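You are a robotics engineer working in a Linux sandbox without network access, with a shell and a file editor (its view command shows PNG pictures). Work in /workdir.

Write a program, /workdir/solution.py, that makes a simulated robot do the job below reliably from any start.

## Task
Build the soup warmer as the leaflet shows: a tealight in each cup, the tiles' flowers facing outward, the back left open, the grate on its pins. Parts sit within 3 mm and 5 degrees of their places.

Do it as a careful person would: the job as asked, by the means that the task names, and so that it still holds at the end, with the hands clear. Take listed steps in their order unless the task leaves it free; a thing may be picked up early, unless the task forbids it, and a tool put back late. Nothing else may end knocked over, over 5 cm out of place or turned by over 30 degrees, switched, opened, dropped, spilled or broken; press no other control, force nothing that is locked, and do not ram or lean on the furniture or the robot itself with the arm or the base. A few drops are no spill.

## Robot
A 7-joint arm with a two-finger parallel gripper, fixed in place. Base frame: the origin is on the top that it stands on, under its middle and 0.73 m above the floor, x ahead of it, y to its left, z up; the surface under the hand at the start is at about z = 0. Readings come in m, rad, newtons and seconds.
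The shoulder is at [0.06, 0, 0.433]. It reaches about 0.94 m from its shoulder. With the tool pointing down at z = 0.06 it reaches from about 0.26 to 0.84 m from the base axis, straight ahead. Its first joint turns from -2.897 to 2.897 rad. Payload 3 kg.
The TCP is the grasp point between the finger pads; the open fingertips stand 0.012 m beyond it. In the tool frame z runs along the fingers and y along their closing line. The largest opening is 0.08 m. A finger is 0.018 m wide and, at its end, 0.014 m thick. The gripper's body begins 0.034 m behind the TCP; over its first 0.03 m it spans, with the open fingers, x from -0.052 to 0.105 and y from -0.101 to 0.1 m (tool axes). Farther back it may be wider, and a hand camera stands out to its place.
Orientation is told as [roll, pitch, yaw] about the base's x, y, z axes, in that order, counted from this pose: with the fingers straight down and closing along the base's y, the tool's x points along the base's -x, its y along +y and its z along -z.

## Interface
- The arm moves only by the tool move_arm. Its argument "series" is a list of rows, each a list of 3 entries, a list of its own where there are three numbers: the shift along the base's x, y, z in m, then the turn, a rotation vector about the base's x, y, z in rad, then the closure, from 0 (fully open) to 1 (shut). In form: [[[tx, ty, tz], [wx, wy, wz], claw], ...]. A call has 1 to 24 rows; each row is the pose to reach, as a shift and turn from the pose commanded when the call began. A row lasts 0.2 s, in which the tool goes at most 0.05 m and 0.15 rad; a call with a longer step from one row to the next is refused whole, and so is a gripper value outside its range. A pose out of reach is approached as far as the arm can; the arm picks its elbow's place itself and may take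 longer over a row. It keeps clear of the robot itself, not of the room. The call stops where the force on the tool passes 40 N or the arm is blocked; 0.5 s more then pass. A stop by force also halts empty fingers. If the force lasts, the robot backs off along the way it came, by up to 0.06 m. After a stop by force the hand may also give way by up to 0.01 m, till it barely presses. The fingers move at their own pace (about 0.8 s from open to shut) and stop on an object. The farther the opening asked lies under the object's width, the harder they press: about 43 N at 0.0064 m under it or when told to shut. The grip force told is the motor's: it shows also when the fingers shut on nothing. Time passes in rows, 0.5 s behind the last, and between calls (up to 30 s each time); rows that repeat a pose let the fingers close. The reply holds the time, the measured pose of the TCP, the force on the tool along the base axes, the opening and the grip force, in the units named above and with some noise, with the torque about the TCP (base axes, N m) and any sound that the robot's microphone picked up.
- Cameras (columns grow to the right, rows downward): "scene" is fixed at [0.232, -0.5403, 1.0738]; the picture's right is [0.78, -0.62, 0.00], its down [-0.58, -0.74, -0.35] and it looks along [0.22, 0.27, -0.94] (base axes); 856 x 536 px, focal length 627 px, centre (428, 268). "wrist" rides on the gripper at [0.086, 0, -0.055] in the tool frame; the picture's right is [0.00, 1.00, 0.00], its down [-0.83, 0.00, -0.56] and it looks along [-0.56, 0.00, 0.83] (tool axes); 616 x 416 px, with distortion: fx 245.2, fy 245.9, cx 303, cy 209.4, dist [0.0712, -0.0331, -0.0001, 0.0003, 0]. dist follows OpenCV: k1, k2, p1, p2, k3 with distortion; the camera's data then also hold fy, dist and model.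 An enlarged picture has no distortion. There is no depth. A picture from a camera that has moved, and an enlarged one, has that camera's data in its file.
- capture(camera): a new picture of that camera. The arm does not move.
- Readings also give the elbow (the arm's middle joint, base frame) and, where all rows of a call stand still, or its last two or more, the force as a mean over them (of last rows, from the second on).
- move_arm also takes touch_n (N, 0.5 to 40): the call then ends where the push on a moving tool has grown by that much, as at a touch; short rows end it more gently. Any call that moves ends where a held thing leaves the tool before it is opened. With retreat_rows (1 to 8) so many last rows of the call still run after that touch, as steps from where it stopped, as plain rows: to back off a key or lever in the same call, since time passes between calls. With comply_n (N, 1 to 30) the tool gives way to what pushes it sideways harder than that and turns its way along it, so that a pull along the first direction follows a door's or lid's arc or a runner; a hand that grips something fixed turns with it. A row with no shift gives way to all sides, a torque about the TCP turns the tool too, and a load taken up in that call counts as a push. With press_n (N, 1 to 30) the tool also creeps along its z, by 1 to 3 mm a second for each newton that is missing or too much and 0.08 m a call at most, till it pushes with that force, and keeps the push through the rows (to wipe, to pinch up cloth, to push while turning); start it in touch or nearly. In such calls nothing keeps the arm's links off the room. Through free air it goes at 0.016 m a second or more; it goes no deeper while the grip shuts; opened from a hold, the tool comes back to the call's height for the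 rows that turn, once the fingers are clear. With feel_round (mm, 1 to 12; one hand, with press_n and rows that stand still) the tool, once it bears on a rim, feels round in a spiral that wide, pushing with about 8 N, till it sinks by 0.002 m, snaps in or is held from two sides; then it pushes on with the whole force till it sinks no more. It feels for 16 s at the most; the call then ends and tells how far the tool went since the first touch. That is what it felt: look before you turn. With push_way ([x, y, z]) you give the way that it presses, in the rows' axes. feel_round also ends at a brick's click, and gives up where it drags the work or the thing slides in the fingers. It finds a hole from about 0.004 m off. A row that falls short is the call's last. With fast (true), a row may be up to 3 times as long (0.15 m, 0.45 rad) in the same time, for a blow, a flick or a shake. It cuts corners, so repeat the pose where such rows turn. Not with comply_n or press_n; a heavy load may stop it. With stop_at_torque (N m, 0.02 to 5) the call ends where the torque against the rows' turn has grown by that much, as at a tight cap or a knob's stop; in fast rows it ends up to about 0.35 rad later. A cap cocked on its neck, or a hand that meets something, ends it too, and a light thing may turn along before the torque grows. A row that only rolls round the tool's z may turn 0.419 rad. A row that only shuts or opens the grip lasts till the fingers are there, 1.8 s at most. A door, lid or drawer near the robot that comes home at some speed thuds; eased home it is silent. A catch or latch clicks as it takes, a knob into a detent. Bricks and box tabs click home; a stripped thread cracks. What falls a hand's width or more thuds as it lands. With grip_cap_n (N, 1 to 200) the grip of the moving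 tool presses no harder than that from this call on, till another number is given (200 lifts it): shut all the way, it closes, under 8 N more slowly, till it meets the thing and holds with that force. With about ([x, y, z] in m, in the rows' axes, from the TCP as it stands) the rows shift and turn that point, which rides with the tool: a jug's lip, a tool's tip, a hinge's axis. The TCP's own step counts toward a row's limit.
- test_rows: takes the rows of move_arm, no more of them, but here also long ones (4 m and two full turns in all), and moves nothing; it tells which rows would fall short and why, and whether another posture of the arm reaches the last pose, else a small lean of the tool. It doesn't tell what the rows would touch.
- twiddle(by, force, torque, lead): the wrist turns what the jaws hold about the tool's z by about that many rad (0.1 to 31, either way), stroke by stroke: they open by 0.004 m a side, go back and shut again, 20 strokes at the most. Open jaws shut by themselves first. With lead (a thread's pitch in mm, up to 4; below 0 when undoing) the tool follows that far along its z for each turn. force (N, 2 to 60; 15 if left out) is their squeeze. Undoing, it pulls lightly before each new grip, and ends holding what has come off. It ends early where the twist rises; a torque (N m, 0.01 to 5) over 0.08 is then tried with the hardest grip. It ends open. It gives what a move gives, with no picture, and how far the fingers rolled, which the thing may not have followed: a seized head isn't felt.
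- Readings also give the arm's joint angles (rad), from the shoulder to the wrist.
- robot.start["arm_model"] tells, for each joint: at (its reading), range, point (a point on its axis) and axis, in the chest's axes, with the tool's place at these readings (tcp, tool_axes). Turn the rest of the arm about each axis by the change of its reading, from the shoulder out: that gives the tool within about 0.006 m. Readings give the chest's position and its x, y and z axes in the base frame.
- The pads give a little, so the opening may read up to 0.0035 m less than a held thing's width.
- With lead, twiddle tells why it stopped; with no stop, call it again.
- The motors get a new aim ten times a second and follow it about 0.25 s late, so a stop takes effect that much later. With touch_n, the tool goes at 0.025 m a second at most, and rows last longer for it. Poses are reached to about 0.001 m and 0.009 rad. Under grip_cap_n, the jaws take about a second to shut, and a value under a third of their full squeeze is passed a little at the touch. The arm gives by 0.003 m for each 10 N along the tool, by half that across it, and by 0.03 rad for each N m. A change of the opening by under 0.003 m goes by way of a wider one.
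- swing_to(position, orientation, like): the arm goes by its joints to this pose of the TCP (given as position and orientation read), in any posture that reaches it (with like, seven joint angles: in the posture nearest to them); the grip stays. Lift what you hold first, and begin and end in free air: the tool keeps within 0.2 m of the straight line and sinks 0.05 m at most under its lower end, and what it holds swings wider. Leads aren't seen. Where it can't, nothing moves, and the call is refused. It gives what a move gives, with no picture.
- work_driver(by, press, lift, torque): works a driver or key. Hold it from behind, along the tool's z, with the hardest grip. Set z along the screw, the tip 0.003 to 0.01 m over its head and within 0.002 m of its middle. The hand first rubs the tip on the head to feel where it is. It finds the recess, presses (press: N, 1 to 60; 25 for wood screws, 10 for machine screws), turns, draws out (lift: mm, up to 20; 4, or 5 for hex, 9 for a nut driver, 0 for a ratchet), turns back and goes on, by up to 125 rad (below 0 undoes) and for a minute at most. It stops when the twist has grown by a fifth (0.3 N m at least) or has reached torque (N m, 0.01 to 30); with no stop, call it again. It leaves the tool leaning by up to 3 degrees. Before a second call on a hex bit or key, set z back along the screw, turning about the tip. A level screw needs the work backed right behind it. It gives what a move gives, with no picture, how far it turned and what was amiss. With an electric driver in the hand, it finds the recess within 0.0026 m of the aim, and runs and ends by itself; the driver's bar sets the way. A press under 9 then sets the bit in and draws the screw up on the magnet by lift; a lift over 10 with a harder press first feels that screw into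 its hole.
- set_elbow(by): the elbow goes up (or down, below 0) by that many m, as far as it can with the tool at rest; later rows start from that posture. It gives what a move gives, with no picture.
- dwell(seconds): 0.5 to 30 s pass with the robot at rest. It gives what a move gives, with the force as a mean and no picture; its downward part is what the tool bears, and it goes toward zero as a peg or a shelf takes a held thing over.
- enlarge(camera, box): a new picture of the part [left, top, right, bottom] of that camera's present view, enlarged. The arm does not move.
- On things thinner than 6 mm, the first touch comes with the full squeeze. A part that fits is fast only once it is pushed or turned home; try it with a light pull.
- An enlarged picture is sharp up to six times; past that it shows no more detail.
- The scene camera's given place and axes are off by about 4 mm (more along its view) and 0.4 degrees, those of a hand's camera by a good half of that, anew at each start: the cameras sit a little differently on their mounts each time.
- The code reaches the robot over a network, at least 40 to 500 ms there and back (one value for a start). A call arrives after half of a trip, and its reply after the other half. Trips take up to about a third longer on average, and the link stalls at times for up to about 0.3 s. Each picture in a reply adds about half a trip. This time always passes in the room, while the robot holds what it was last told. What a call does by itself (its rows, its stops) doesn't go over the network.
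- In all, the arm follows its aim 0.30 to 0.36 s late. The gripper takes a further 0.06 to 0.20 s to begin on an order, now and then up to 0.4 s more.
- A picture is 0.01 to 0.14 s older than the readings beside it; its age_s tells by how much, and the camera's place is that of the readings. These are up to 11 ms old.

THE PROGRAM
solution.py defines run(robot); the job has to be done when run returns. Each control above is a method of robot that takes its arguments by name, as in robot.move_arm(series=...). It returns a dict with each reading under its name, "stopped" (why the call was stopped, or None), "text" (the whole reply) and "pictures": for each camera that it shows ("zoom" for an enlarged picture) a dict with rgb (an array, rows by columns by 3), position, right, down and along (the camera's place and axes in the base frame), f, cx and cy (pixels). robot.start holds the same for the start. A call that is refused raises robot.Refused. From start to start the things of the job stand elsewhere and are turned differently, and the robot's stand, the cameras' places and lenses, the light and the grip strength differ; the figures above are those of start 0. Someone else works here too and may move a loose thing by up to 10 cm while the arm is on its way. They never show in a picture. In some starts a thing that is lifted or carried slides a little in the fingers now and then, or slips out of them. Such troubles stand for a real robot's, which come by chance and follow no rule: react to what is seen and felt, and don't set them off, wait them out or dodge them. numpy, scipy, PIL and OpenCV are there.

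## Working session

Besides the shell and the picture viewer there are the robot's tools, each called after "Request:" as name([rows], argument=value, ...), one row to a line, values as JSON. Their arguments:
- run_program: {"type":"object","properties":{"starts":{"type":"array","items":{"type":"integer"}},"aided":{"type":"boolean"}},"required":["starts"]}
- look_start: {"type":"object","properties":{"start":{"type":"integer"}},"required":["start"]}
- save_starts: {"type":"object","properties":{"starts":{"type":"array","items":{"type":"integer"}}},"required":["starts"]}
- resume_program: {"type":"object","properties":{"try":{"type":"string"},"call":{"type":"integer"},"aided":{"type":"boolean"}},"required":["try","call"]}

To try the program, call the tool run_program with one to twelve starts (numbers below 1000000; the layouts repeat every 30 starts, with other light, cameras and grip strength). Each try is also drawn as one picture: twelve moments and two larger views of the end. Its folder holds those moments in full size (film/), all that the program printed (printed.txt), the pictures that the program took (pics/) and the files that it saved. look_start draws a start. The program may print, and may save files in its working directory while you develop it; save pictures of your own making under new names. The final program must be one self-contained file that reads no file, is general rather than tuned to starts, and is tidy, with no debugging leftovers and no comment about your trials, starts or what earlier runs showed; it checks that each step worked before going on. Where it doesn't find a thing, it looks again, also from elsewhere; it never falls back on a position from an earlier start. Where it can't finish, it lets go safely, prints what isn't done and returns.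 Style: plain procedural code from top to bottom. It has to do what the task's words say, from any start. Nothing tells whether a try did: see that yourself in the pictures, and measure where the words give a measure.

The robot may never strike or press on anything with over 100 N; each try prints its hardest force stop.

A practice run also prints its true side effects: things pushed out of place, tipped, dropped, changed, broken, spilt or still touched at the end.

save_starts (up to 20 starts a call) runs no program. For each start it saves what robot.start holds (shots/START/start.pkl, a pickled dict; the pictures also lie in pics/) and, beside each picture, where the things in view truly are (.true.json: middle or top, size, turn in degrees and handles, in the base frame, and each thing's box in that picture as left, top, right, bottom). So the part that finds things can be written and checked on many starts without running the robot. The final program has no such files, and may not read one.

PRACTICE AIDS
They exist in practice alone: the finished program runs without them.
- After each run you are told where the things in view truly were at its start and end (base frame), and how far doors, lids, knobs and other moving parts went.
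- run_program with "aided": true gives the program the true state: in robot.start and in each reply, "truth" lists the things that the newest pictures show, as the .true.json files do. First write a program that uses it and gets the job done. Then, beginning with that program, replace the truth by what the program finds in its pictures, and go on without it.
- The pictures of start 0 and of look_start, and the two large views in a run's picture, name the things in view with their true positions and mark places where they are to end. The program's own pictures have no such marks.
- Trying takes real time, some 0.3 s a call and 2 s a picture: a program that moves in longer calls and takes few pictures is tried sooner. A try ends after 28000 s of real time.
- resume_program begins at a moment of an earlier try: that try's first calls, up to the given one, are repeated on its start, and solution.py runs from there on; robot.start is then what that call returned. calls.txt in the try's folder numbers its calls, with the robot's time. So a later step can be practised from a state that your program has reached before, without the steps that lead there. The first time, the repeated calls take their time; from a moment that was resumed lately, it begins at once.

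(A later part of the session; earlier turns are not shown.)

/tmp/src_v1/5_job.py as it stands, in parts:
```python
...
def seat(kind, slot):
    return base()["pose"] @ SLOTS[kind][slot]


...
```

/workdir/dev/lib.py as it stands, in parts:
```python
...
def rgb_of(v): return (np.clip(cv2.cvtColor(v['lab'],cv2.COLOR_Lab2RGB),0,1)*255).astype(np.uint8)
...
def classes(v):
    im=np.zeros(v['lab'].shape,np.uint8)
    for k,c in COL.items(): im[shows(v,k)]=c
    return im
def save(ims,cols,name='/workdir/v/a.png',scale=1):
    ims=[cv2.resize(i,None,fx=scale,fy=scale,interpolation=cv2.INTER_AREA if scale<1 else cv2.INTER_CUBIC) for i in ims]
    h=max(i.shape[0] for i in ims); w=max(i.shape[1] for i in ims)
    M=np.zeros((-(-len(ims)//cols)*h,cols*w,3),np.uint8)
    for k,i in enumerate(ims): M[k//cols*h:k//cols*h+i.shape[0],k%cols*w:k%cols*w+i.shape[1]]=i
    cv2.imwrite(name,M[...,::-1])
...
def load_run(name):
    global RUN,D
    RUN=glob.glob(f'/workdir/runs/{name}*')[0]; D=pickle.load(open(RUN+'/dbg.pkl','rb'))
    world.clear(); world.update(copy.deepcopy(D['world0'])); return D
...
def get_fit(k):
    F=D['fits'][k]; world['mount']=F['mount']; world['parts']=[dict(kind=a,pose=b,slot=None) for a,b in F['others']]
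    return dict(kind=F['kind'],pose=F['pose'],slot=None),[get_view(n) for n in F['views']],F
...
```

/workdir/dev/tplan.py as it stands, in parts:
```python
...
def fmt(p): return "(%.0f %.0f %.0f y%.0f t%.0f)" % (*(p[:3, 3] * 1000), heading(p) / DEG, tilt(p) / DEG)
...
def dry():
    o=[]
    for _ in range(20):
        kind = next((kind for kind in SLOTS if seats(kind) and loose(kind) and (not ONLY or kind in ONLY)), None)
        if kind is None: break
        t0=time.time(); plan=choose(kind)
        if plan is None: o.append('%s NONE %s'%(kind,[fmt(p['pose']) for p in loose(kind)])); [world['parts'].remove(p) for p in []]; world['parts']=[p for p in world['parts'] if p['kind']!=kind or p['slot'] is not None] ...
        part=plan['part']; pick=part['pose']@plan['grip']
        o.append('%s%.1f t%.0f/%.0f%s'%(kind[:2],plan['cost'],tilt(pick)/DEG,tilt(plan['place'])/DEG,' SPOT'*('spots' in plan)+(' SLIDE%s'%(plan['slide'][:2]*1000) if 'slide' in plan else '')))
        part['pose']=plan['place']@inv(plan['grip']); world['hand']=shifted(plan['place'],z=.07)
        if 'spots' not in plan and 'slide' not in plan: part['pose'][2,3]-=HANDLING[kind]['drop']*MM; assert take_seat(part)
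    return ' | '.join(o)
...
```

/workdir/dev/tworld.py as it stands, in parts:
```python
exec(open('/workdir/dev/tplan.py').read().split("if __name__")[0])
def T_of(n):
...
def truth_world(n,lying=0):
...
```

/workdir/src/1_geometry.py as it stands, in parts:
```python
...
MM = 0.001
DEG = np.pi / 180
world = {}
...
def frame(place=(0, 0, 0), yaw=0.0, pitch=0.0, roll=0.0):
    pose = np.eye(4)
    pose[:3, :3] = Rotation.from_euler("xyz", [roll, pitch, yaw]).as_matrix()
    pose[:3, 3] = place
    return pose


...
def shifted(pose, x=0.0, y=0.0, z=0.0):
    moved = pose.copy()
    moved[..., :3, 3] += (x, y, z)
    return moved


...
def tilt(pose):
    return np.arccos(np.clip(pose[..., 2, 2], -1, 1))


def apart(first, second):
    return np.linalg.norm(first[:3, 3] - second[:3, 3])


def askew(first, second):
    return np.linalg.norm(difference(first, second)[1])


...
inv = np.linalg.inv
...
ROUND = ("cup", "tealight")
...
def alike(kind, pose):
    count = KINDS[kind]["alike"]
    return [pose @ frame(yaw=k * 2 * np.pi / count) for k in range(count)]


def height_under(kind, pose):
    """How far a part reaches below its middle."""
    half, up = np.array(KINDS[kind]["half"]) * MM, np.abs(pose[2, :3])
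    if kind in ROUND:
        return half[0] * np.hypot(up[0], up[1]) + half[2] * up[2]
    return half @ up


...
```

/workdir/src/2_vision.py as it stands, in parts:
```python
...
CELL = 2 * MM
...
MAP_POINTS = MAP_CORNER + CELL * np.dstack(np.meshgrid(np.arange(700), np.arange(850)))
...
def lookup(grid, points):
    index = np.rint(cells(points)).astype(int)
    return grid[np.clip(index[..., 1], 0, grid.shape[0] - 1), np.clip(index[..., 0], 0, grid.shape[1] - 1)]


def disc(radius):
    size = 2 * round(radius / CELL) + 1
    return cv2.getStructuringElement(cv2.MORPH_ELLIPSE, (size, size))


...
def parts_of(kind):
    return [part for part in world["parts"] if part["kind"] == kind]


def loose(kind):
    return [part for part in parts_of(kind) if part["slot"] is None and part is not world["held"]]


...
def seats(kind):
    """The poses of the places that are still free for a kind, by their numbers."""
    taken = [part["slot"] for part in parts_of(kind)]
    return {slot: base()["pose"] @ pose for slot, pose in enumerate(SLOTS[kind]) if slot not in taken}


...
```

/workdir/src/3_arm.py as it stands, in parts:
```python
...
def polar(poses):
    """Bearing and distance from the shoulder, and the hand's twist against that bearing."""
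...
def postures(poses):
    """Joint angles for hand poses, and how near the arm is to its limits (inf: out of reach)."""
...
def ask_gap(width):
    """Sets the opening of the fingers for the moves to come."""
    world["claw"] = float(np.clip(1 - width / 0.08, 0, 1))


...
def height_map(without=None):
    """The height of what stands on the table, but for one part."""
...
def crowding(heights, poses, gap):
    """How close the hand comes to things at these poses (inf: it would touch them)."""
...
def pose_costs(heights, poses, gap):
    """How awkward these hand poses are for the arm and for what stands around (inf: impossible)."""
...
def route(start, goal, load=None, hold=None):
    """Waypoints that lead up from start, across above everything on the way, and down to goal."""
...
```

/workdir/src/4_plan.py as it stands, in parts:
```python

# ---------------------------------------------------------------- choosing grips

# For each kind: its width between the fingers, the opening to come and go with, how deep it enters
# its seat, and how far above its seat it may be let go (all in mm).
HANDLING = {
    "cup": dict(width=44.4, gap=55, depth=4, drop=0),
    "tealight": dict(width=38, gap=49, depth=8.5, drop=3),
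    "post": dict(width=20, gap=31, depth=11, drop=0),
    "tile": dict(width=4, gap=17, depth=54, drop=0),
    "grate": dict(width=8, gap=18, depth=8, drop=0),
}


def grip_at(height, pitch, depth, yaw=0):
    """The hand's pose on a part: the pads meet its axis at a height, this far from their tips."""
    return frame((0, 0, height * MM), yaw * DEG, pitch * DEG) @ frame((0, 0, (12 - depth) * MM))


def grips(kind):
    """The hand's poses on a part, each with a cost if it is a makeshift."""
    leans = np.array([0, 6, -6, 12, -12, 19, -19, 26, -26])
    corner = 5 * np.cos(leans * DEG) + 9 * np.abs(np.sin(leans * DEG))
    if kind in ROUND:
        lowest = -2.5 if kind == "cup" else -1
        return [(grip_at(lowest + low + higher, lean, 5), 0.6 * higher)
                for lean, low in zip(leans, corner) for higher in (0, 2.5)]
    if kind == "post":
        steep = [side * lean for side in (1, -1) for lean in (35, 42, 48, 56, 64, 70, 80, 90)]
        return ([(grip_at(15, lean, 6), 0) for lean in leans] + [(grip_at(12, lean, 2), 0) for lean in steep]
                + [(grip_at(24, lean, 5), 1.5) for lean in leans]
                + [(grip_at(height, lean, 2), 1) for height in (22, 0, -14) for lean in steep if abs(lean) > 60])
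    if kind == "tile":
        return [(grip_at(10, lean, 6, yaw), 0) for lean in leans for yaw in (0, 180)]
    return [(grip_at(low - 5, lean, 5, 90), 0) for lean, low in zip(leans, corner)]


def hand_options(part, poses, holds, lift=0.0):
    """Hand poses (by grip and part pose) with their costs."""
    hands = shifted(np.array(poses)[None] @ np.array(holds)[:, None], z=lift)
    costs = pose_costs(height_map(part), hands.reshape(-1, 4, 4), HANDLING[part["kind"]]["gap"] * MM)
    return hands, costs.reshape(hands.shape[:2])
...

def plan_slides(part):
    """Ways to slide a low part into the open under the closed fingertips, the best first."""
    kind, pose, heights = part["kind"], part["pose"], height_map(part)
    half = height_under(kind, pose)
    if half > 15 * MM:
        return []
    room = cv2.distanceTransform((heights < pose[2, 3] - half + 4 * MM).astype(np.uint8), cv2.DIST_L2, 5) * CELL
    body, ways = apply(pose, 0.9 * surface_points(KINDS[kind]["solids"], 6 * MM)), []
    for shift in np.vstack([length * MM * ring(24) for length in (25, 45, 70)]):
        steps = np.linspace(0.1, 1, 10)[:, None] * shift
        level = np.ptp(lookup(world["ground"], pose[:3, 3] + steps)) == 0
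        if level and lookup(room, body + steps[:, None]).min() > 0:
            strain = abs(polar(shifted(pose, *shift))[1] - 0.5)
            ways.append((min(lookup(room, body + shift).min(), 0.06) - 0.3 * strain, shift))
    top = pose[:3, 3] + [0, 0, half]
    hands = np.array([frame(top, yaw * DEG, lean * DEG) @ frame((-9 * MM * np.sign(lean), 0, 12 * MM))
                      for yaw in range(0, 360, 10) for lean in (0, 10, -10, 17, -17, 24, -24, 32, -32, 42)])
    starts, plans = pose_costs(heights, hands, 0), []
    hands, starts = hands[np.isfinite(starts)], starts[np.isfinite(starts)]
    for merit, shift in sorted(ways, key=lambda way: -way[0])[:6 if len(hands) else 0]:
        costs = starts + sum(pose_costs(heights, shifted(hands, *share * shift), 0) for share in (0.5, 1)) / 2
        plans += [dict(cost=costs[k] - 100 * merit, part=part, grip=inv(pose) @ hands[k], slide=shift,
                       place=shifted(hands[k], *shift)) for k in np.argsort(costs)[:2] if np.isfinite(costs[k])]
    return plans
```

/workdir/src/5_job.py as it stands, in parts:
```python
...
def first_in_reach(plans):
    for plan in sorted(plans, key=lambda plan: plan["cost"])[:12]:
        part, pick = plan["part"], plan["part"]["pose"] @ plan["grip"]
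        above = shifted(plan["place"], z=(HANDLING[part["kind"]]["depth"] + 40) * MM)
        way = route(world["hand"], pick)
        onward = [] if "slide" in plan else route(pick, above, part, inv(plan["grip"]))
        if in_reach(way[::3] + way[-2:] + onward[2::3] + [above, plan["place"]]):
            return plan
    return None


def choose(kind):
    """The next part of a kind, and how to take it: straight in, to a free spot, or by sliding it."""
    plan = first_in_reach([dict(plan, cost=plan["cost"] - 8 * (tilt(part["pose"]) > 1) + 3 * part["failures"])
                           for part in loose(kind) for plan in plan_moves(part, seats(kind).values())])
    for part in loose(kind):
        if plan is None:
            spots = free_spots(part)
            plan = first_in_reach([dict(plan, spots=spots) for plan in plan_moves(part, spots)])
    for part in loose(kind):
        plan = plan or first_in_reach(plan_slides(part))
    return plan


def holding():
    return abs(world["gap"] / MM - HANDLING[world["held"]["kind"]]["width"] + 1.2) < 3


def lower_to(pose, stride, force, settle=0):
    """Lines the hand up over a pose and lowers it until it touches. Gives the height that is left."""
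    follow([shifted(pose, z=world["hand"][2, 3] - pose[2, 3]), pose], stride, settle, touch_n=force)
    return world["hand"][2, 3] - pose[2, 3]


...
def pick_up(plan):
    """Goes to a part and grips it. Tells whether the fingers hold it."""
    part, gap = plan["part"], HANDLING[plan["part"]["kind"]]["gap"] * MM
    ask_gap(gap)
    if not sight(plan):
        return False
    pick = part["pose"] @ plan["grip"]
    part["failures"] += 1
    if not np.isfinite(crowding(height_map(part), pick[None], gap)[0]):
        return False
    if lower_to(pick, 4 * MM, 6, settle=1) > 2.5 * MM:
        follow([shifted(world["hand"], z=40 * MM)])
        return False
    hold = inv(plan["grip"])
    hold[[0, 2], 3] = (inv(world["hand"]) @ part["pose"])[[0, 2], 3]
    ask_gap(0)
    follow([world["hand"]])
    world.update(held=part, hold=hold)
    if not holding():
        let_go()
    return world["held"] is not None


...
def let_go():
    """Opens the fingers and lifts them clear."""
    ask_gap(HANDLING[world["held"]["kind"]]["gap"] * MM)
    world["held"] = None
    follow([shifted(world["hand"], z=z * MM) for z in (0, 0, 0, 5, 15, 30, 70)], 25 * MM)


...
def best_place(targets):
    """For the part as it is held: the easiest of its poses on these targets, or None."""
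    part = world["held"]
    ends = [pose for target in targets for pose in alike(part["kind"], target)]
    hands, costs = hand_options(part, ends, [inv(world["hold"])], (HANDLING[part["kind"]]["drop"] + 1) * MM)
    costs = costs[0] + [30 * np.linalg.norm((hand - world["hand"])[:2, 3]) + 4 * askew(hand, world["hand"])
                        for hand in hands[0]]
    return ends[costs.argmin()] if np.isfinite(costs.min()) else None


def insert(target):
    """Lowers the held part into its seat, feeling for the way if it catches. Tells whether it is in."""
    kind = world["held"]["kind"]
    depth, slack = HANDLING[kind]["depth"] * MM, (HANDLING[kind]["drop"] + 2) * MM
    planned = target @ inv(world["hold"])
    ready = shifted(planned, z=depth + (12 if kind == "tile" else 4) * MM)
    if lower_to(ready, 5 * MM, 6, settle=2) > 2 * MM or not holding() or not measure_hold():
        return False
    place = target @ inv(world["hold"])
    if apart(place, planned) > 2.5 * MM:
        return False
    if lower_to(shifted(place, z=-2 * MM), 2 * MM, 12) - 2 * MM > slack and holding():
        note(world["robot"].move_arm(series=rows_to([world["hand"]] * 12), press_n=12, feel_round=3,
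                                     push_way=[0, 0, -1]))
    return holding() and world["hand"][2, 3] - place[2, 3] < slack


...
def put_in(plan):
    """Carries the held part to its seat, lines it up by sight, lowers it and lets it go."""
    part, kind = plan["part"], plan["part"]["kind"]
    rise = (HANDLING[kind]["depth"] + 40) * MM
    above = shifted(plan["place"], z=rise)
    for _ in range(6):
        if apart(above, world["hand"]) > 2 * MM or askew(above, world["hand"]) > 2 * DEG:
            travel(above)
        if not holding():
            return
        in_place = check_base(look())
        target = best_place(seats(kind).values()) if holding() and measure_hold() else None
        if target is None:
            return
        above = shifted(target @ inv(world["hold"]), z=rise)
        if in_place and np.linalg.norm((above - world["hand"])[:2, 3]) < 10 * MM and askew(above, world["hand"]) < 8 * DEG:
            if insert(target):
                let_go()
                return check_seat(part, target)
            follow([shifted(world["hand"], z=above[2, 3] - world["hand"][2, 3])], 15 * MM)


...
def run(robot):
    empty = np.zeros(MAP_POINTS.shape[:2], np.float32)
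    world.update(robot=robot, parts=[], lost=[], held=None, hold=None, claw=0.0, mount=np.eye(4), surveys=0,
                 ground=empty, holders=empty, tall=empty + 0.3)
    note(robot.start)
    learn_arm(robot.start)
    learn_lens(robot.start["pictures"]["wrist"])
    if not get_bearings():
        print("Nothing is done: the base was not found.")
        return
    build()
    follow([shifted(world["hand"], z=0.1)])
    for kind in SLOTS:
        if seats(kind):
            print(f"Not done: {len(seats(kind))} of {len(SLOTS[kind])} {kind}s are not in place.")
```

```bash
cd /workdir && cat > dev/t5.py <<'E'
exec(open('/workdir/dev/tworld.py').read().rsplit("if __name__",1)[0])
np.set_printoptions(precision=2,linewidth=250)
truth_world(8)
a=frame((.5,.1,.1),.7,.5,.1); b=frame((.4,-.2,.1),-.4,1.4,-.05); r=route(a,b); print(askew(r[2],a),askew(r[-2],b),len(r))
part=[p for p in parts_of('post') if p['pose'][0,3]<.2][0]
print([ (p['kind'],fmt(p['pose'])) for p in world['parts'] if apart(p['pose'],part['pose'])<.2]); print(world['arm']['range'].T, world['arm']['points'][0])
G=[grip_at(h,l,5) for h in (24,32) for l in (0,6,12,19,26,35,45,-6,-12,-19,-26,-35,-45)]
hands=np.array(alike('post',part['pose']))[None]@np.array(G)[:,None]
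H=height_map(part); flat=hands.reshape(-1,4,4)
cr=crowding(H,flat,31*MM).reshape(hands.shape[:2]); J,st=postures(flat); st=st.reshape(hands.shape[:2]); J=J.reshape(*hands.shape[:2],7)
pc=pose_costs(H,flat,31*MM).reshape(hands.shape[:2])
for k in range(len(G)): print(k,'%.0f'%(tilt(G[k])/DEG),cr[k],st[k],pc[k],J[k][np.argmin(st[k])])
E
python3 dev/t5.py
```

```text
0.20189981233566776 2.0810200407682594e-16 14
[('post', '(192 100 47 y-44 t0)'), ('post', '(300 -38 45 y-108 t0)'), ('grate', '(333 172 21 y-44 t0)')]
[[-2.86 -1.73 -2.86  0.1  -2.86 -0.58 -3.65]
 [ 2.86  1.73  2.86  3.04  2.86  3.12  2.08]] [0.06 0.   0.43]
0 0 [inf inf inf inf] [inf inf inf inf] [inf inf inf inf] [ 0.65  0.62  0.    3.04  0.   -0.58  1.42]
1 6 [inf inf inf inf] [inf inf inf inf] [inf inf inf inf] [ 0.32  0.59  0.14  3.04 -0.03 -0.58  1.23]
2 12 [2.75 2.75  inf  inf] [inf inf inf inf] [inf inf inf inf] [-0.22  0.65  0.57  3.04  0.31 -0.51  0.76]
3 19 [inf inf inf inf] [1.33  inf 1.53  inf] [inf inf inf inf] [ 0.63  0.41  0.05  2.92  1.98  0.34 -0.57]
4 26 [inf inf inf inf] [1.27 1.64 1.48  inf] [inf inf inf inf] [ 0.28  0.42  0.24  2.92  1.73  0.34 -0.48]
5 35 [inf inf inf inf] [1.2  0.88 1.34  inf] [inf inf inf inf] [ 0.77  0.41 -0.06  2.91 -0.08  0.43 -0.02]
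6 45 [inf inf inf inf] [0.93 0.27 1.09  inf] [inf inf inf inf] [ 0.76  0.48 -0.04  2.79 -0.07  0.66 -0.02]
7 6 [inf inf inf inf] [inf inf inf inf] [inf inf inf inf] [ 0.98  0.64 -0.13  3.04  0.04 -0.58  1.61]
8 12 [ inf  inf 2.75 2.75] [inf inf inf inf] [inf inf inf inf] [ 1.4   0.67 -0.36  3.04 -0.04 -0.58  1.91]
9 19 [inf inf inf inf] [inf inf inf inf] [inf inf inf inf] [-1.11  1.17  0.9   3.04 -2.34  1.45  2.08]
10 26 [inf inf inf inf] [ inf  inf 2.98 1.64] [inf inf inf inf] [ 0.79  0.39 -0.09  3.01 -0.06  0.2  -3.18]
11 35 [inf inf inf inf] [ inf  inf 1.66 0.88] [inf inf inf inf] [ 0.77  0.41 -0.06  2.91 -0.08  0.43 -3.16]
12 45 [inf inf inf inf] [ inf  inf 0.94 0.27] [inf inf inf inf] [ 0.76  0.48 -0.04  2.79 -0.07  0.66 -3.16]
13 0 [0.75 2.75 0.75 2.75] [inf inf inf inf] [inf inf inf inf] [ 0.65  0.54  0.    3.04  0.   -0.58  1.42]
14 6 [0.75 0.75 2.75 2.75] [inf inf inf inf] [inf inf inf inf] [ 0.31  0.51  0.15  3.04 -0.05 -0.55  1.25]
15 12 [0.75 0.75  inf  inf] [1.49  inf  inf  inf] [2.33  inf  inf  inf] [ 0.96  0.38 -0.12  2.93  2.16  0.31 -0.57]
16 19 [0.75 0.75  inf  inf] [1.48  inf 1.67  inf] [2.45  inf  inf  inf] [ 0.61  0.37  0.07  2.94  1.94  0.33 -0.52]
17 26 [0.15 0.15  inf  inf] [1.45  inf 1.65  inf] [2.01  inf  inf  inf] [ 0.3   0.38  0.24  2.95  1.69  0.35 -0.43]
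18 35 [inf inf inf inf] [1.35 0.96 1.52  inf] [inf inf inf inf] [ 0.76  0.38 -0.06  2.92 -0.08  0.46 -0.02]
19 45 [inf inf inf inf] [1.03 0.31 1.23  inf] [inf inf inf inf] [ 0.76  0.44 -0.04  2.8  -0.07  0.68 -0.02]
20 6 [2.75 2.75 0.75 0.75] [inf inf inf inf] [inf inf inf inf] [ 0.98  0.56 -0.13  3.04  0.06 -0.58  1.59]
21 12 [ inf  inf 0.75 0.75] [inf inf inf inf] [inf inf inf inf] [ 1.46  0.6  -0.43  3.04 -0.07 -0.58  1.92]
22 19 [ inf  inf 0.75 0.75] [inf inf inf inf] [inf inf inf inf] [-0.9   0.89  0.98  3.04 -2.18  1.18  2.08]
23 26 [ inf  inf 0.15 0.15] [ inf  inf 2.68  inf] [ inf  inf 3.25  inf] [ 0.3   0.38  0.24  2.95  1.69  0.35 -3.57]
24 35 [inf inf inf inf] [ inf  inf 1.68 0.96] [inf inf inf inf] [ 0.76  0.38 -0.06  2.92 -0.08  0.46 -3.16]
25 45 [inf inf inf inf] [ inf  inf 1.03 0.31] [inf inf inf inf] [ 0.76  0.44 -0.04  2.8  -0.07  0.68 -3.16]
```

```bash
cd /workdir && cat > dev/t2.py <<'E'
exec(open('/workdir/dev/lib.py').read())
load_run('009')
ims=[]
for k in (439,479,511):
    part,views,F=get_fit(k); v=views[0]
    ims+= [rgb_of(v),classes(v)]
save([ims[i] for i in (0,2,4,1,3,5)],3,scale=1)
E
python3 dev/t2.py
```

```text
(no output)
```

View /workdir/v/a.png

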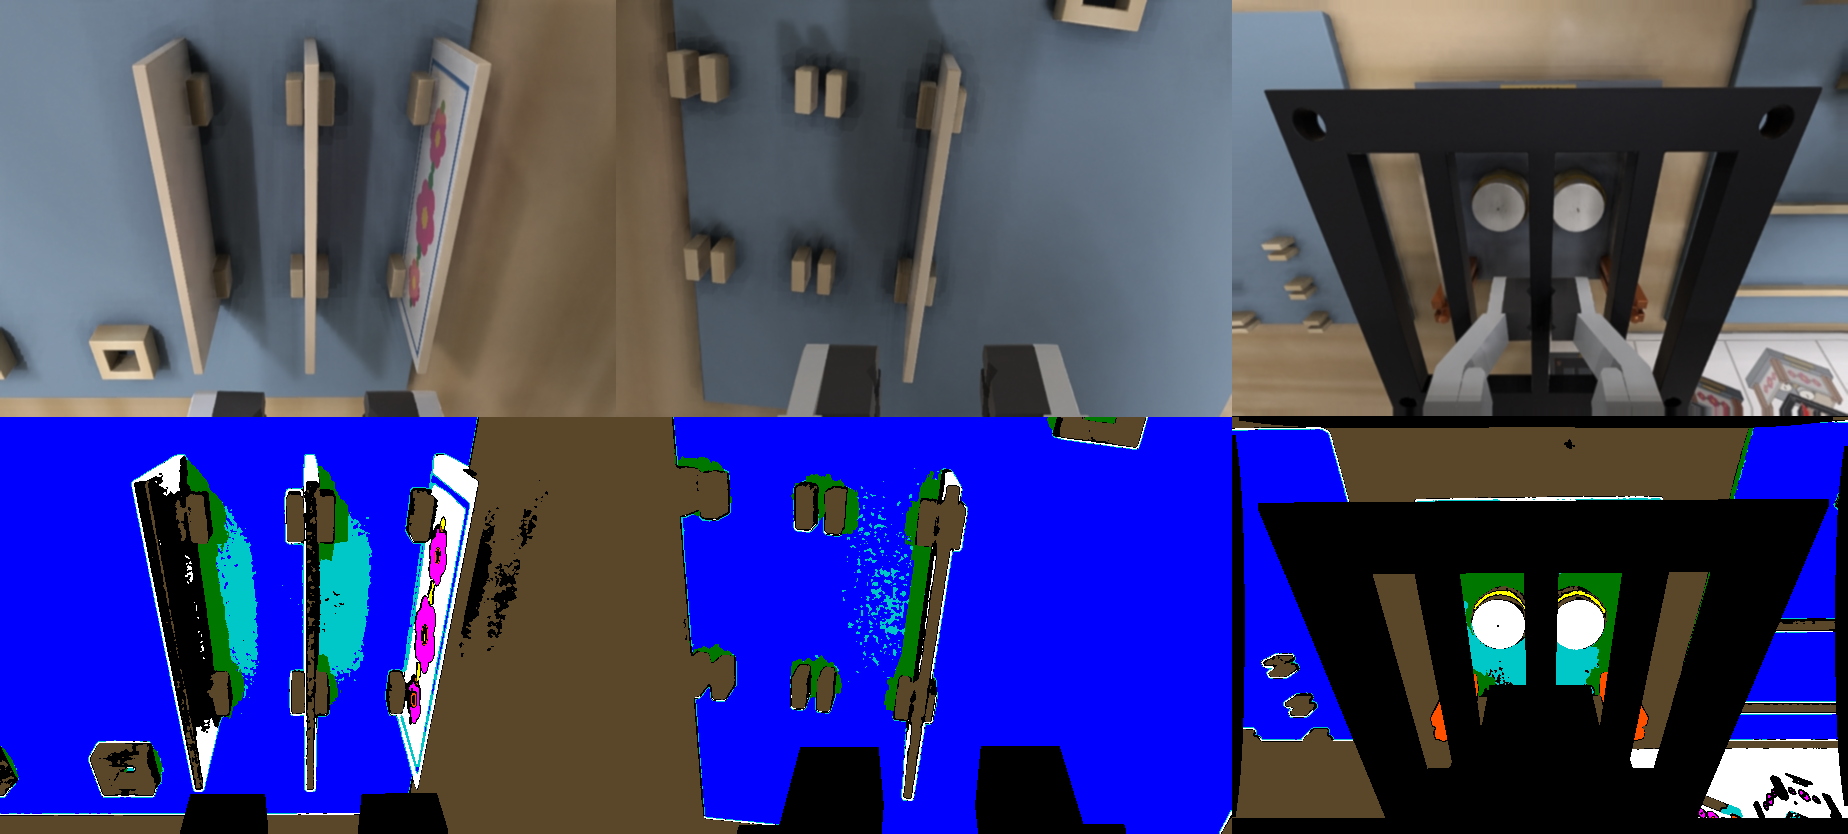

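```bash
cd /workdir && python3 - <<'E'
def sub(path, old, new, count=1):
    s=open(path).read()
    assert old in s, (path, old[:60])
    open(path,'w').write(s.replace(old,new,count))
p='src/4_plan.py'
s=open(p).read()
slides=s[s.index("def plan_slides"):]
s='''

# ---------------------------------------------------------------- choosing grips

# For each kind: its width between the fingers, how deep it enters its seat, and how far above its
# seat it may be let go.
WIDTH = dict(cup=44.4 * MM, tealight=38 * MM, post=20 * MM, tile=4 * MM, grate=8 * MM)
DEPTH = dict(cup=4.5 * MM, tealight=9 * MM, post=11 * MM, tile=54 * MM, grate=8 * MM)
DROP = dict(cup=0, tealight=3.5 * MM, post=0, tile=0, grate=0)
PLAY = 11 * MM
LEANS = (0, 6, -6, 12, -12, 19, -19, 26, -26)
STEEP = [side * lean for side in (1, -1) for lean in (35, 42, 48, 56, 64, 70, 80, 90)]


def grip_at(height, lean, depth, yaw=0):
    """The hand's pose on a part: the pads meet its axis at a height, this far from their tips."""
    return frame((0, 0, height * MM), yaw * DEG, lean * DEG) @ frame((0, 0, (12 - depth) * MM))


def grip_above(floor, lean, yaw=0):
    """A grip whose fingertips reach down to a height on the part."""
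    return grip_at(floor + 5 * np.cos(lean * DEG) + 9 * abs(np.sin(lean * DEG)), lean, 5, yaw)


def grips(kind):
    """Families of grips on a part: the width they span, a cost for makeshifts, and the hand's poses."""
    if kind in ROUND:
        floor = -2.5 if kind == "cup" else -1
        return [(WIDTH[kind], 0.6 * more, [grip_above(floor + more, lean) for lean in LEANS]) for more in (0, 2.5)]
    if kind == "post":
        usual = [grip_at(15, lean, 6) for lean in LEANS] + [grip_at(12, lean, 2) for lean in STEEP]
        along = [grip_at(height, lean, 2) for height in (22, 0, -14) for lean in STEEP if abs(lean) > 60]
        return [(20 * MM, 0, usual), (20 * MM, 1.2, along + [grip_at(24, lean, 5) for lean in LEANS]),
                (28 * MM, 5, [grip_at(17, lean, 4, 45) for lean in (0, 19, -19, 27, -27, 35, -35, 44, -44)])]
    if kind == "tile":
        across = [frame((end * 30 * MM, 0, 0), roll=face * 90 * DEG) @ grip_above(-1, lean, yaw)
                  for end in (1, -1) for face in (1, -1) for yaw in (0, 180) for lean in (0, 10, -10, 20, -20)]
        return [(4 * MM, 0, [grip_at(10, lean, 6, yaw) for lean in LEANS for yaw in (0, 180)]),
                (50 * MM, 0, across)]
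    return [(8 * MM, 0, [grip_above(-5, lean, 90) for lean in LEANS])]


def hand_options(part, poses, holds, gap, lift=0.0):
    """Hand poses (by grip and part pose) with their costs."""
    hands = shifted(np.array(poses)[None] @ np.array(holds)[:, None], z=lift)
    return hands, pose_costs(height_map(part), hands.reshape(-1, 4, 4), gap).reshape(hands.shape[:2])


def plan_moves(part, targets):
    """Ways to take a part to one of the targets: their cost, the grip and the hand's last pose."""
    kind, plans = part["kind"], []
    ends = [pose for target in targets for pose in alike(kind, target)]
    for width, makeshift, holds in grips(kind):
        picks, pick_costs = hand_options(part, alike(kind, part["pose"]), holds, width + PLAY)
        usable = np.isfinite(pick_costs).any(1)
        if not usable.any():
            continue
        picks, pick_costs, holds = picks[usable], pick_costs[usable], np.array(holds)[usable]
        pick_costs += makeshift + part["failures"] * (2 + world["chance"].random(pick_costs.shape))
        places, place_costs = hand_options(part, ends, holds, width + PLAY, DROP[kind])
        twists = np.abs(polar(picks)[2][:, :, None] - polar(places)[2][:, None])
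        costs = pick_costs[:, :, None] + place_costs[:, None] + 0.04 * twists
        for _ in range(6):
            grip, pick, place = best = np.unravel_index(costs.argmin(), costs.shape)
            if np.isfinite(costs[best]):
                plans.append(dict(cost=costs[best], part=part, grip=inv(part["pose"]) @ picks[grip, pick],
                                  width=width, place=places[grip, place]))
            costs[grip, pick] += 0.7
            costs[grip, :, place] += 0.7
    return plans


def plan_building(part):
    """Ways to take a part straight to a free seat."""
    return plan_moves(part, seats(part["kind"]).values())


def free_spots(part):
    """Poses in which a part can be set down on the open table, to be gripped anew."""
    taken = cv2.dilate((height_map(part) > 0).astype(np.uint8), disc(2 * MM))
    room = cv2.distanceTransform(1 - taken, cv2.DIST_L2, 5) * CELL
    offset = MAP_POINTS - world["arm"]["points"][0, :2]
    score = np.minimum(room, 0.13) - 0.25 * np.abs(np.linalg.norm(offset, axis=2) - 0.5)
    score -= 0.03 * np.linalg.norm(MAP_POINTS - part["pose"][:2, 3], axis=2)
    spot = np.unravel_index(score.argmax(), score.shape)
    turns = {"post": [(0, 0), (0, -90), (35, -90), (-35, -90)],
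             "tile": [(0, 0), (180, 0)] + [(yaw, end) for yaw in (45, 135, 225, 315) for end in (90, -90)],
             "grate": [(0, 0), (90, 0)]}.get(part["kind"], [(0, 0)])
    poses = [frame(yaw=np.arctan2(*offset[spot][::-1]) + yaw * DEG, pitch=pitch * DEG) for yaw, pitch in turns]
    return [shifted(pose, *MAP_POINTS[spot], height_under(part["kind"], pose)) for pose in poses]


def plan_stopovers(part):
    """Ways to set a part down on the open table, rated also by how it can go on from there."""
    plans, pose = [], part["pose"]
    for spot in free_spots(part):
        ways = plan_moves(part, [spot])
        part["pose"] = spot
        onward = min([plan["cost"] for plan in plan_building(part)] + [30]) if ways else None
        part["pose"] = pose
        plans += [dict(plan, cost=plan["cost"] + onward, spots=[spot]) for plan in ways]
    return plans


'''+slides
open(p,'w').write(s)
j='src/5_job.py'
s=open(j).read()
i,k=s.index("def choose("),s.index("def lower_to(")
s=s[:i]+'''def choose(kind):
    """The next part of a kind, and how to take it. Fallen ones go first, while most seats are free."""
    fallen = [part for part in loose(kind) if tilt(part["pose"]) > 1]
    for parts in (fallen, [part for part in loose(kind) if tilt(part["pose"]) <= 1]):
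        for planner in (plan_building, plan_stopovers, plan_slides):
            plan = first_in_reach([plan for part in parts for plan in planner(part)])
            if plan:
                return plan
    return None


def holding():
    return world["gap"] > 0.8 * WIDTH[world["held"]["kind"]] - MM


'''+s[k:]
open(j,'w').write(s)
sub(j,'''z=(HANDLING[part["kind"]]["depth"] + 40) * MM)''','''z=DEPTH[part["kind"]] + 40 * MM)''')
sub(j,'''plan["part"], HANDLING[plan["part"]["kind"]]["gap"] * MM''','''plan["part"], plan["width"] + PLAY''')
sub(j,'''    if not holding():
        let_go()
    return''','''    if not holding() or world["gap"] > plan["width"] + 2 * MM:
        let_go()
    return''')
sub(j,'''    ask_gap(HANDLING[world["held"]["kind"]]["gap"] * MM)''','''    ask_gap(max(world["gap"], WIDTH[world["held"]["kind"]]) + PLAY)''')
sub(j,'''[inv(world["hold"])], (HANDLING[part["kind"]]["drop"] + 1) * MM)''','''[inv(world["hold"])], world["gap"] + PLAY, DROP[part["kind"]] + MM)''')
sub(j,'''HANDLING[kind]["depth"] * MM, (HANDLING[kind]["drop"] + 2) * MM''','''DEPTH[kind], DROP[kind] + 2 * MM''')
sub(j,'''(HANDLING[kind]["depth"] + 40) * MM''','''DEPTH[kind] + 40 * MM''')
sub(j,'''surveys=0,
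''','''surveys=0,
                 chance=np.random.default_rng(0),
''')
for f in ('dev/tplan.py',):
    sub(f,"HANDLING[kind]['drop']*MM","DROP[kind]")
    sub(f,"    o=[]\n","    o=[]; world['chance']=np.random.default_rng(0)\n")
E
grep -n HANDLING src/*; (ONLY=cup,tealight,post python3 dev/tworld.py 0 8 10:58 10:238 > /tmp/a.txt &  ONLY=post python3 dev/tworld.py 17:-100 24:30 24:210 18:0 18:90 18:180 18:270 > /tmp/b.txt; wait); cat /tmp/a.txt /tmp/b.txt | sed 's/cu.*te[0-9][^|]*|//'
cat > dev/t8.py <<'E'
exec(open('/workdir/dev/tworld.py').read().rsplit("if __name__",1)[0])
ONLY='tile'
for n,xy,yaw,face in ((9,(.5,-.2),0,90),(9,(.52,-.19),70,-90),(3,(.4,-.25),120,90),(2,(.6,0.3),200,90)):
    truth_world(n)
    for kind in ('cup','tealight','post'):
        for p,(s,P) in zip(loose(kind),seats(kind).items()): p.update(slot=s,pose=P)
    t=parts_of('tile')[0]; t['pose']=frame((*xy,lookup(world['ground'],xy)+.002),yaw=yaw*DEG,roll=face*DEG); t0=time.time()
    print(n,dry(),'%.0fs'%(time.time()-t0))
E
python3 dev/t8.py
```

```text
0  po4.7 t0/0 SPOT | po3.5 t20/70 | po0.0 t0/0 | po0.8 t19/19 | po1.8 t26/26 29s
8  po0.0 t0/0 | po0.2 t12/12 | po1.1 t19/19 | po7.5 t35/35 26s
10  po6.3 t24/24 SLIDE[-31.8  31.8] | po7.4 t24/24 SLIDE[24.1  6.5] | po7.1 t24/24 SLIDE[-25.   0.] | po7.6 t24/24 SLIDE[ -6.5 -24.1] | po6.6 t32/32 SLIDE[ 6.5 24.1] | po7.6 t24/24 SLIDE[ -6.5 -24.1] | po6.6 t32/32 SLIDE[ 6.5 24.1] | po7.6 t24/24 SLIDE[ -6.5 -24.1] | po6.6 t32/32 SLIDE[ 6.5 24.1] | po7.6 t24/24 SLIDE[ -6.5 -24.1] | po6.6 t32/32 SLIDE[ 6.5 24.1] | po7.6 t24/24 SLIDE[ -6.5 -24.1] | po6.6 t32/32 SLIDE[ 6.5 24.1] | po7.6 t24/24 SLIDE[ -6.5 -24.1] | po6.6 t32/32 SLIDE[ 6.5 24.1] | po7.6 t24/24 SLIDE[ -6.5 -24.1] 83s
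10  po6.2 t24/24 SLIDE[-22.5  39. ] | po7.4 t24/24 SLIDE[-17.7 -17.7] | po6.8 t32/32 SLIDE[17.7 17.7] | po7.4 t24/24 SLIDE[-17.7 -17.7] | po6.8 t32/32 SLIDE[17.7 17.7] | po7.4 t24/24 SLIDE[-17.7 -17.7] | po6.8 t32/32 SLIDE[17.7 17.7] | po7.4 t24/24 SLIDE[-17.7 -17.7] | po6.8 t32/32 SLIDE[17.7 17.7] | po7.4 t24/24 SLIDE[-17.7 -17.7] | po6.8 t32/32 SLIDE[17.7 17.7] | po7.4 t24/24 SLIDE[-17.7 -17.7] | po6.8 t32/32 SLIDE[17.7 17.7] | po7.4 t24/24 SLIDE[-17.7 -17.7] | po6.8 t32/32 SLIDE[17.7 17.7] | po7.4 t24/24 SLIDE[-17.7 -17.7] 81s
17 po0.0 t0/0 | po0.8 t6/6 | po1.1 t19/19 | po9.3 t42/42 SLIDE[ 60.6 -35. ] | po3.0 t32/32 SLIDE[70.  0.] | po6.7 t26/64 26s
24 po3.3 t48/42 | po0.0 t0/0 | po0.1 t0/0 | po2.2 t35/35 10s
24 po4.9 t32/32 SLIDE[ 67.6 -18.1] | po1.5 t24/24 SLIDE[67.6 18.1] | po8.0 t0/90 | po0.0 t0/0 | po0.1 t0/0 | po2.2 t35/35 20s
18 po5.3 t20/70 | po0.0 t0/0 | po0.5 t12/12 | po0.7 t19/19 10s
18 po3.5 t42/48 | po0.0 t0/0 | po0.5 t12/12 | po0.7 t19/19 10s
18 po2.5 t17/17 SLIDE[18.1 67.6] | po6.5 t0/90 | po0.0 t0/0 | po0.5 t12/12 | po0.7 t19/19 17s
18 po5.8 t10/10 SPOT | po3.5 t20/70 | po0.0 t0/0 | po0.5 t12/12 | po0.7 t19/19 16s
9 ti6.6 t20/70 SPOT | ti3.1 t64/26 | ti0.2 t0/0 | ti0.2 t6/6 10s
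9 ti6.5 t20/70 SPOT | ti3.2 t64/26 | ti0.3 t6/6 | ti0.2 t6/6 9s
3 ti6.8 t20/70 SPOT | ti3.5 t64/26 | ti0.2 t0/0 | ti0.4 t12/12 12s
2 ti6.6 t20/70 SPOT | ti3.3 t64/26 | ti0.3 t6/6 | ti0.8 t12/12 13s
```

```bash
cd /workdir && ls && wc src/* dev/* 2>/dev/null
```

```text
dev
pics
runs
shots
solution.py
src
start0
v
   249   1341   9750 src/1_geometry.py
   507   3190  25535 src/2_vision.py
   226   1403  11470 src/3_arm.py
   128   1010   7200 src/4_plan.py
   355   1837  14958 src/5_job.py
    42    130   2143 dev/base0.py
     6     32    202 dev/build.sh
    46    136   2755 dev/col.py
   110    863   7244 dev/dbg.py
    26     56   1090 dev/e1.py
    37     86   1693 dev/e2.py
     9     13    413 dev/e3.py
     1      9    232 dev/k18.npy
     1      9    272 dev/k18b.npy
    61    211   3773 dev/lib.py
     0      7    669 dev/m18.pkl
    65    196   4081 dev/meas.py
    60    204   3564 dev/meas2.py
    18     53   1612 dev/meas3.py
    10     42    565 dev/mont.py
     7     27    405 dev/t1.py
     7     16    209 dev/t2.py
    15     40   1091 dev/t3.py
    18     63   1180 dev/t4.py
    12     47    963 dev/t5.py
    15     64    883 dev/t6.py
    10     17    652 dev/t7.py
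     8     21    503 dev/t8.py
    19    129   1373 dev/tplan.py
    29     90   1668 dev/tsurvey.py
    31     86   1765 dev/tworld.py
  2128  11428 109913 total
```

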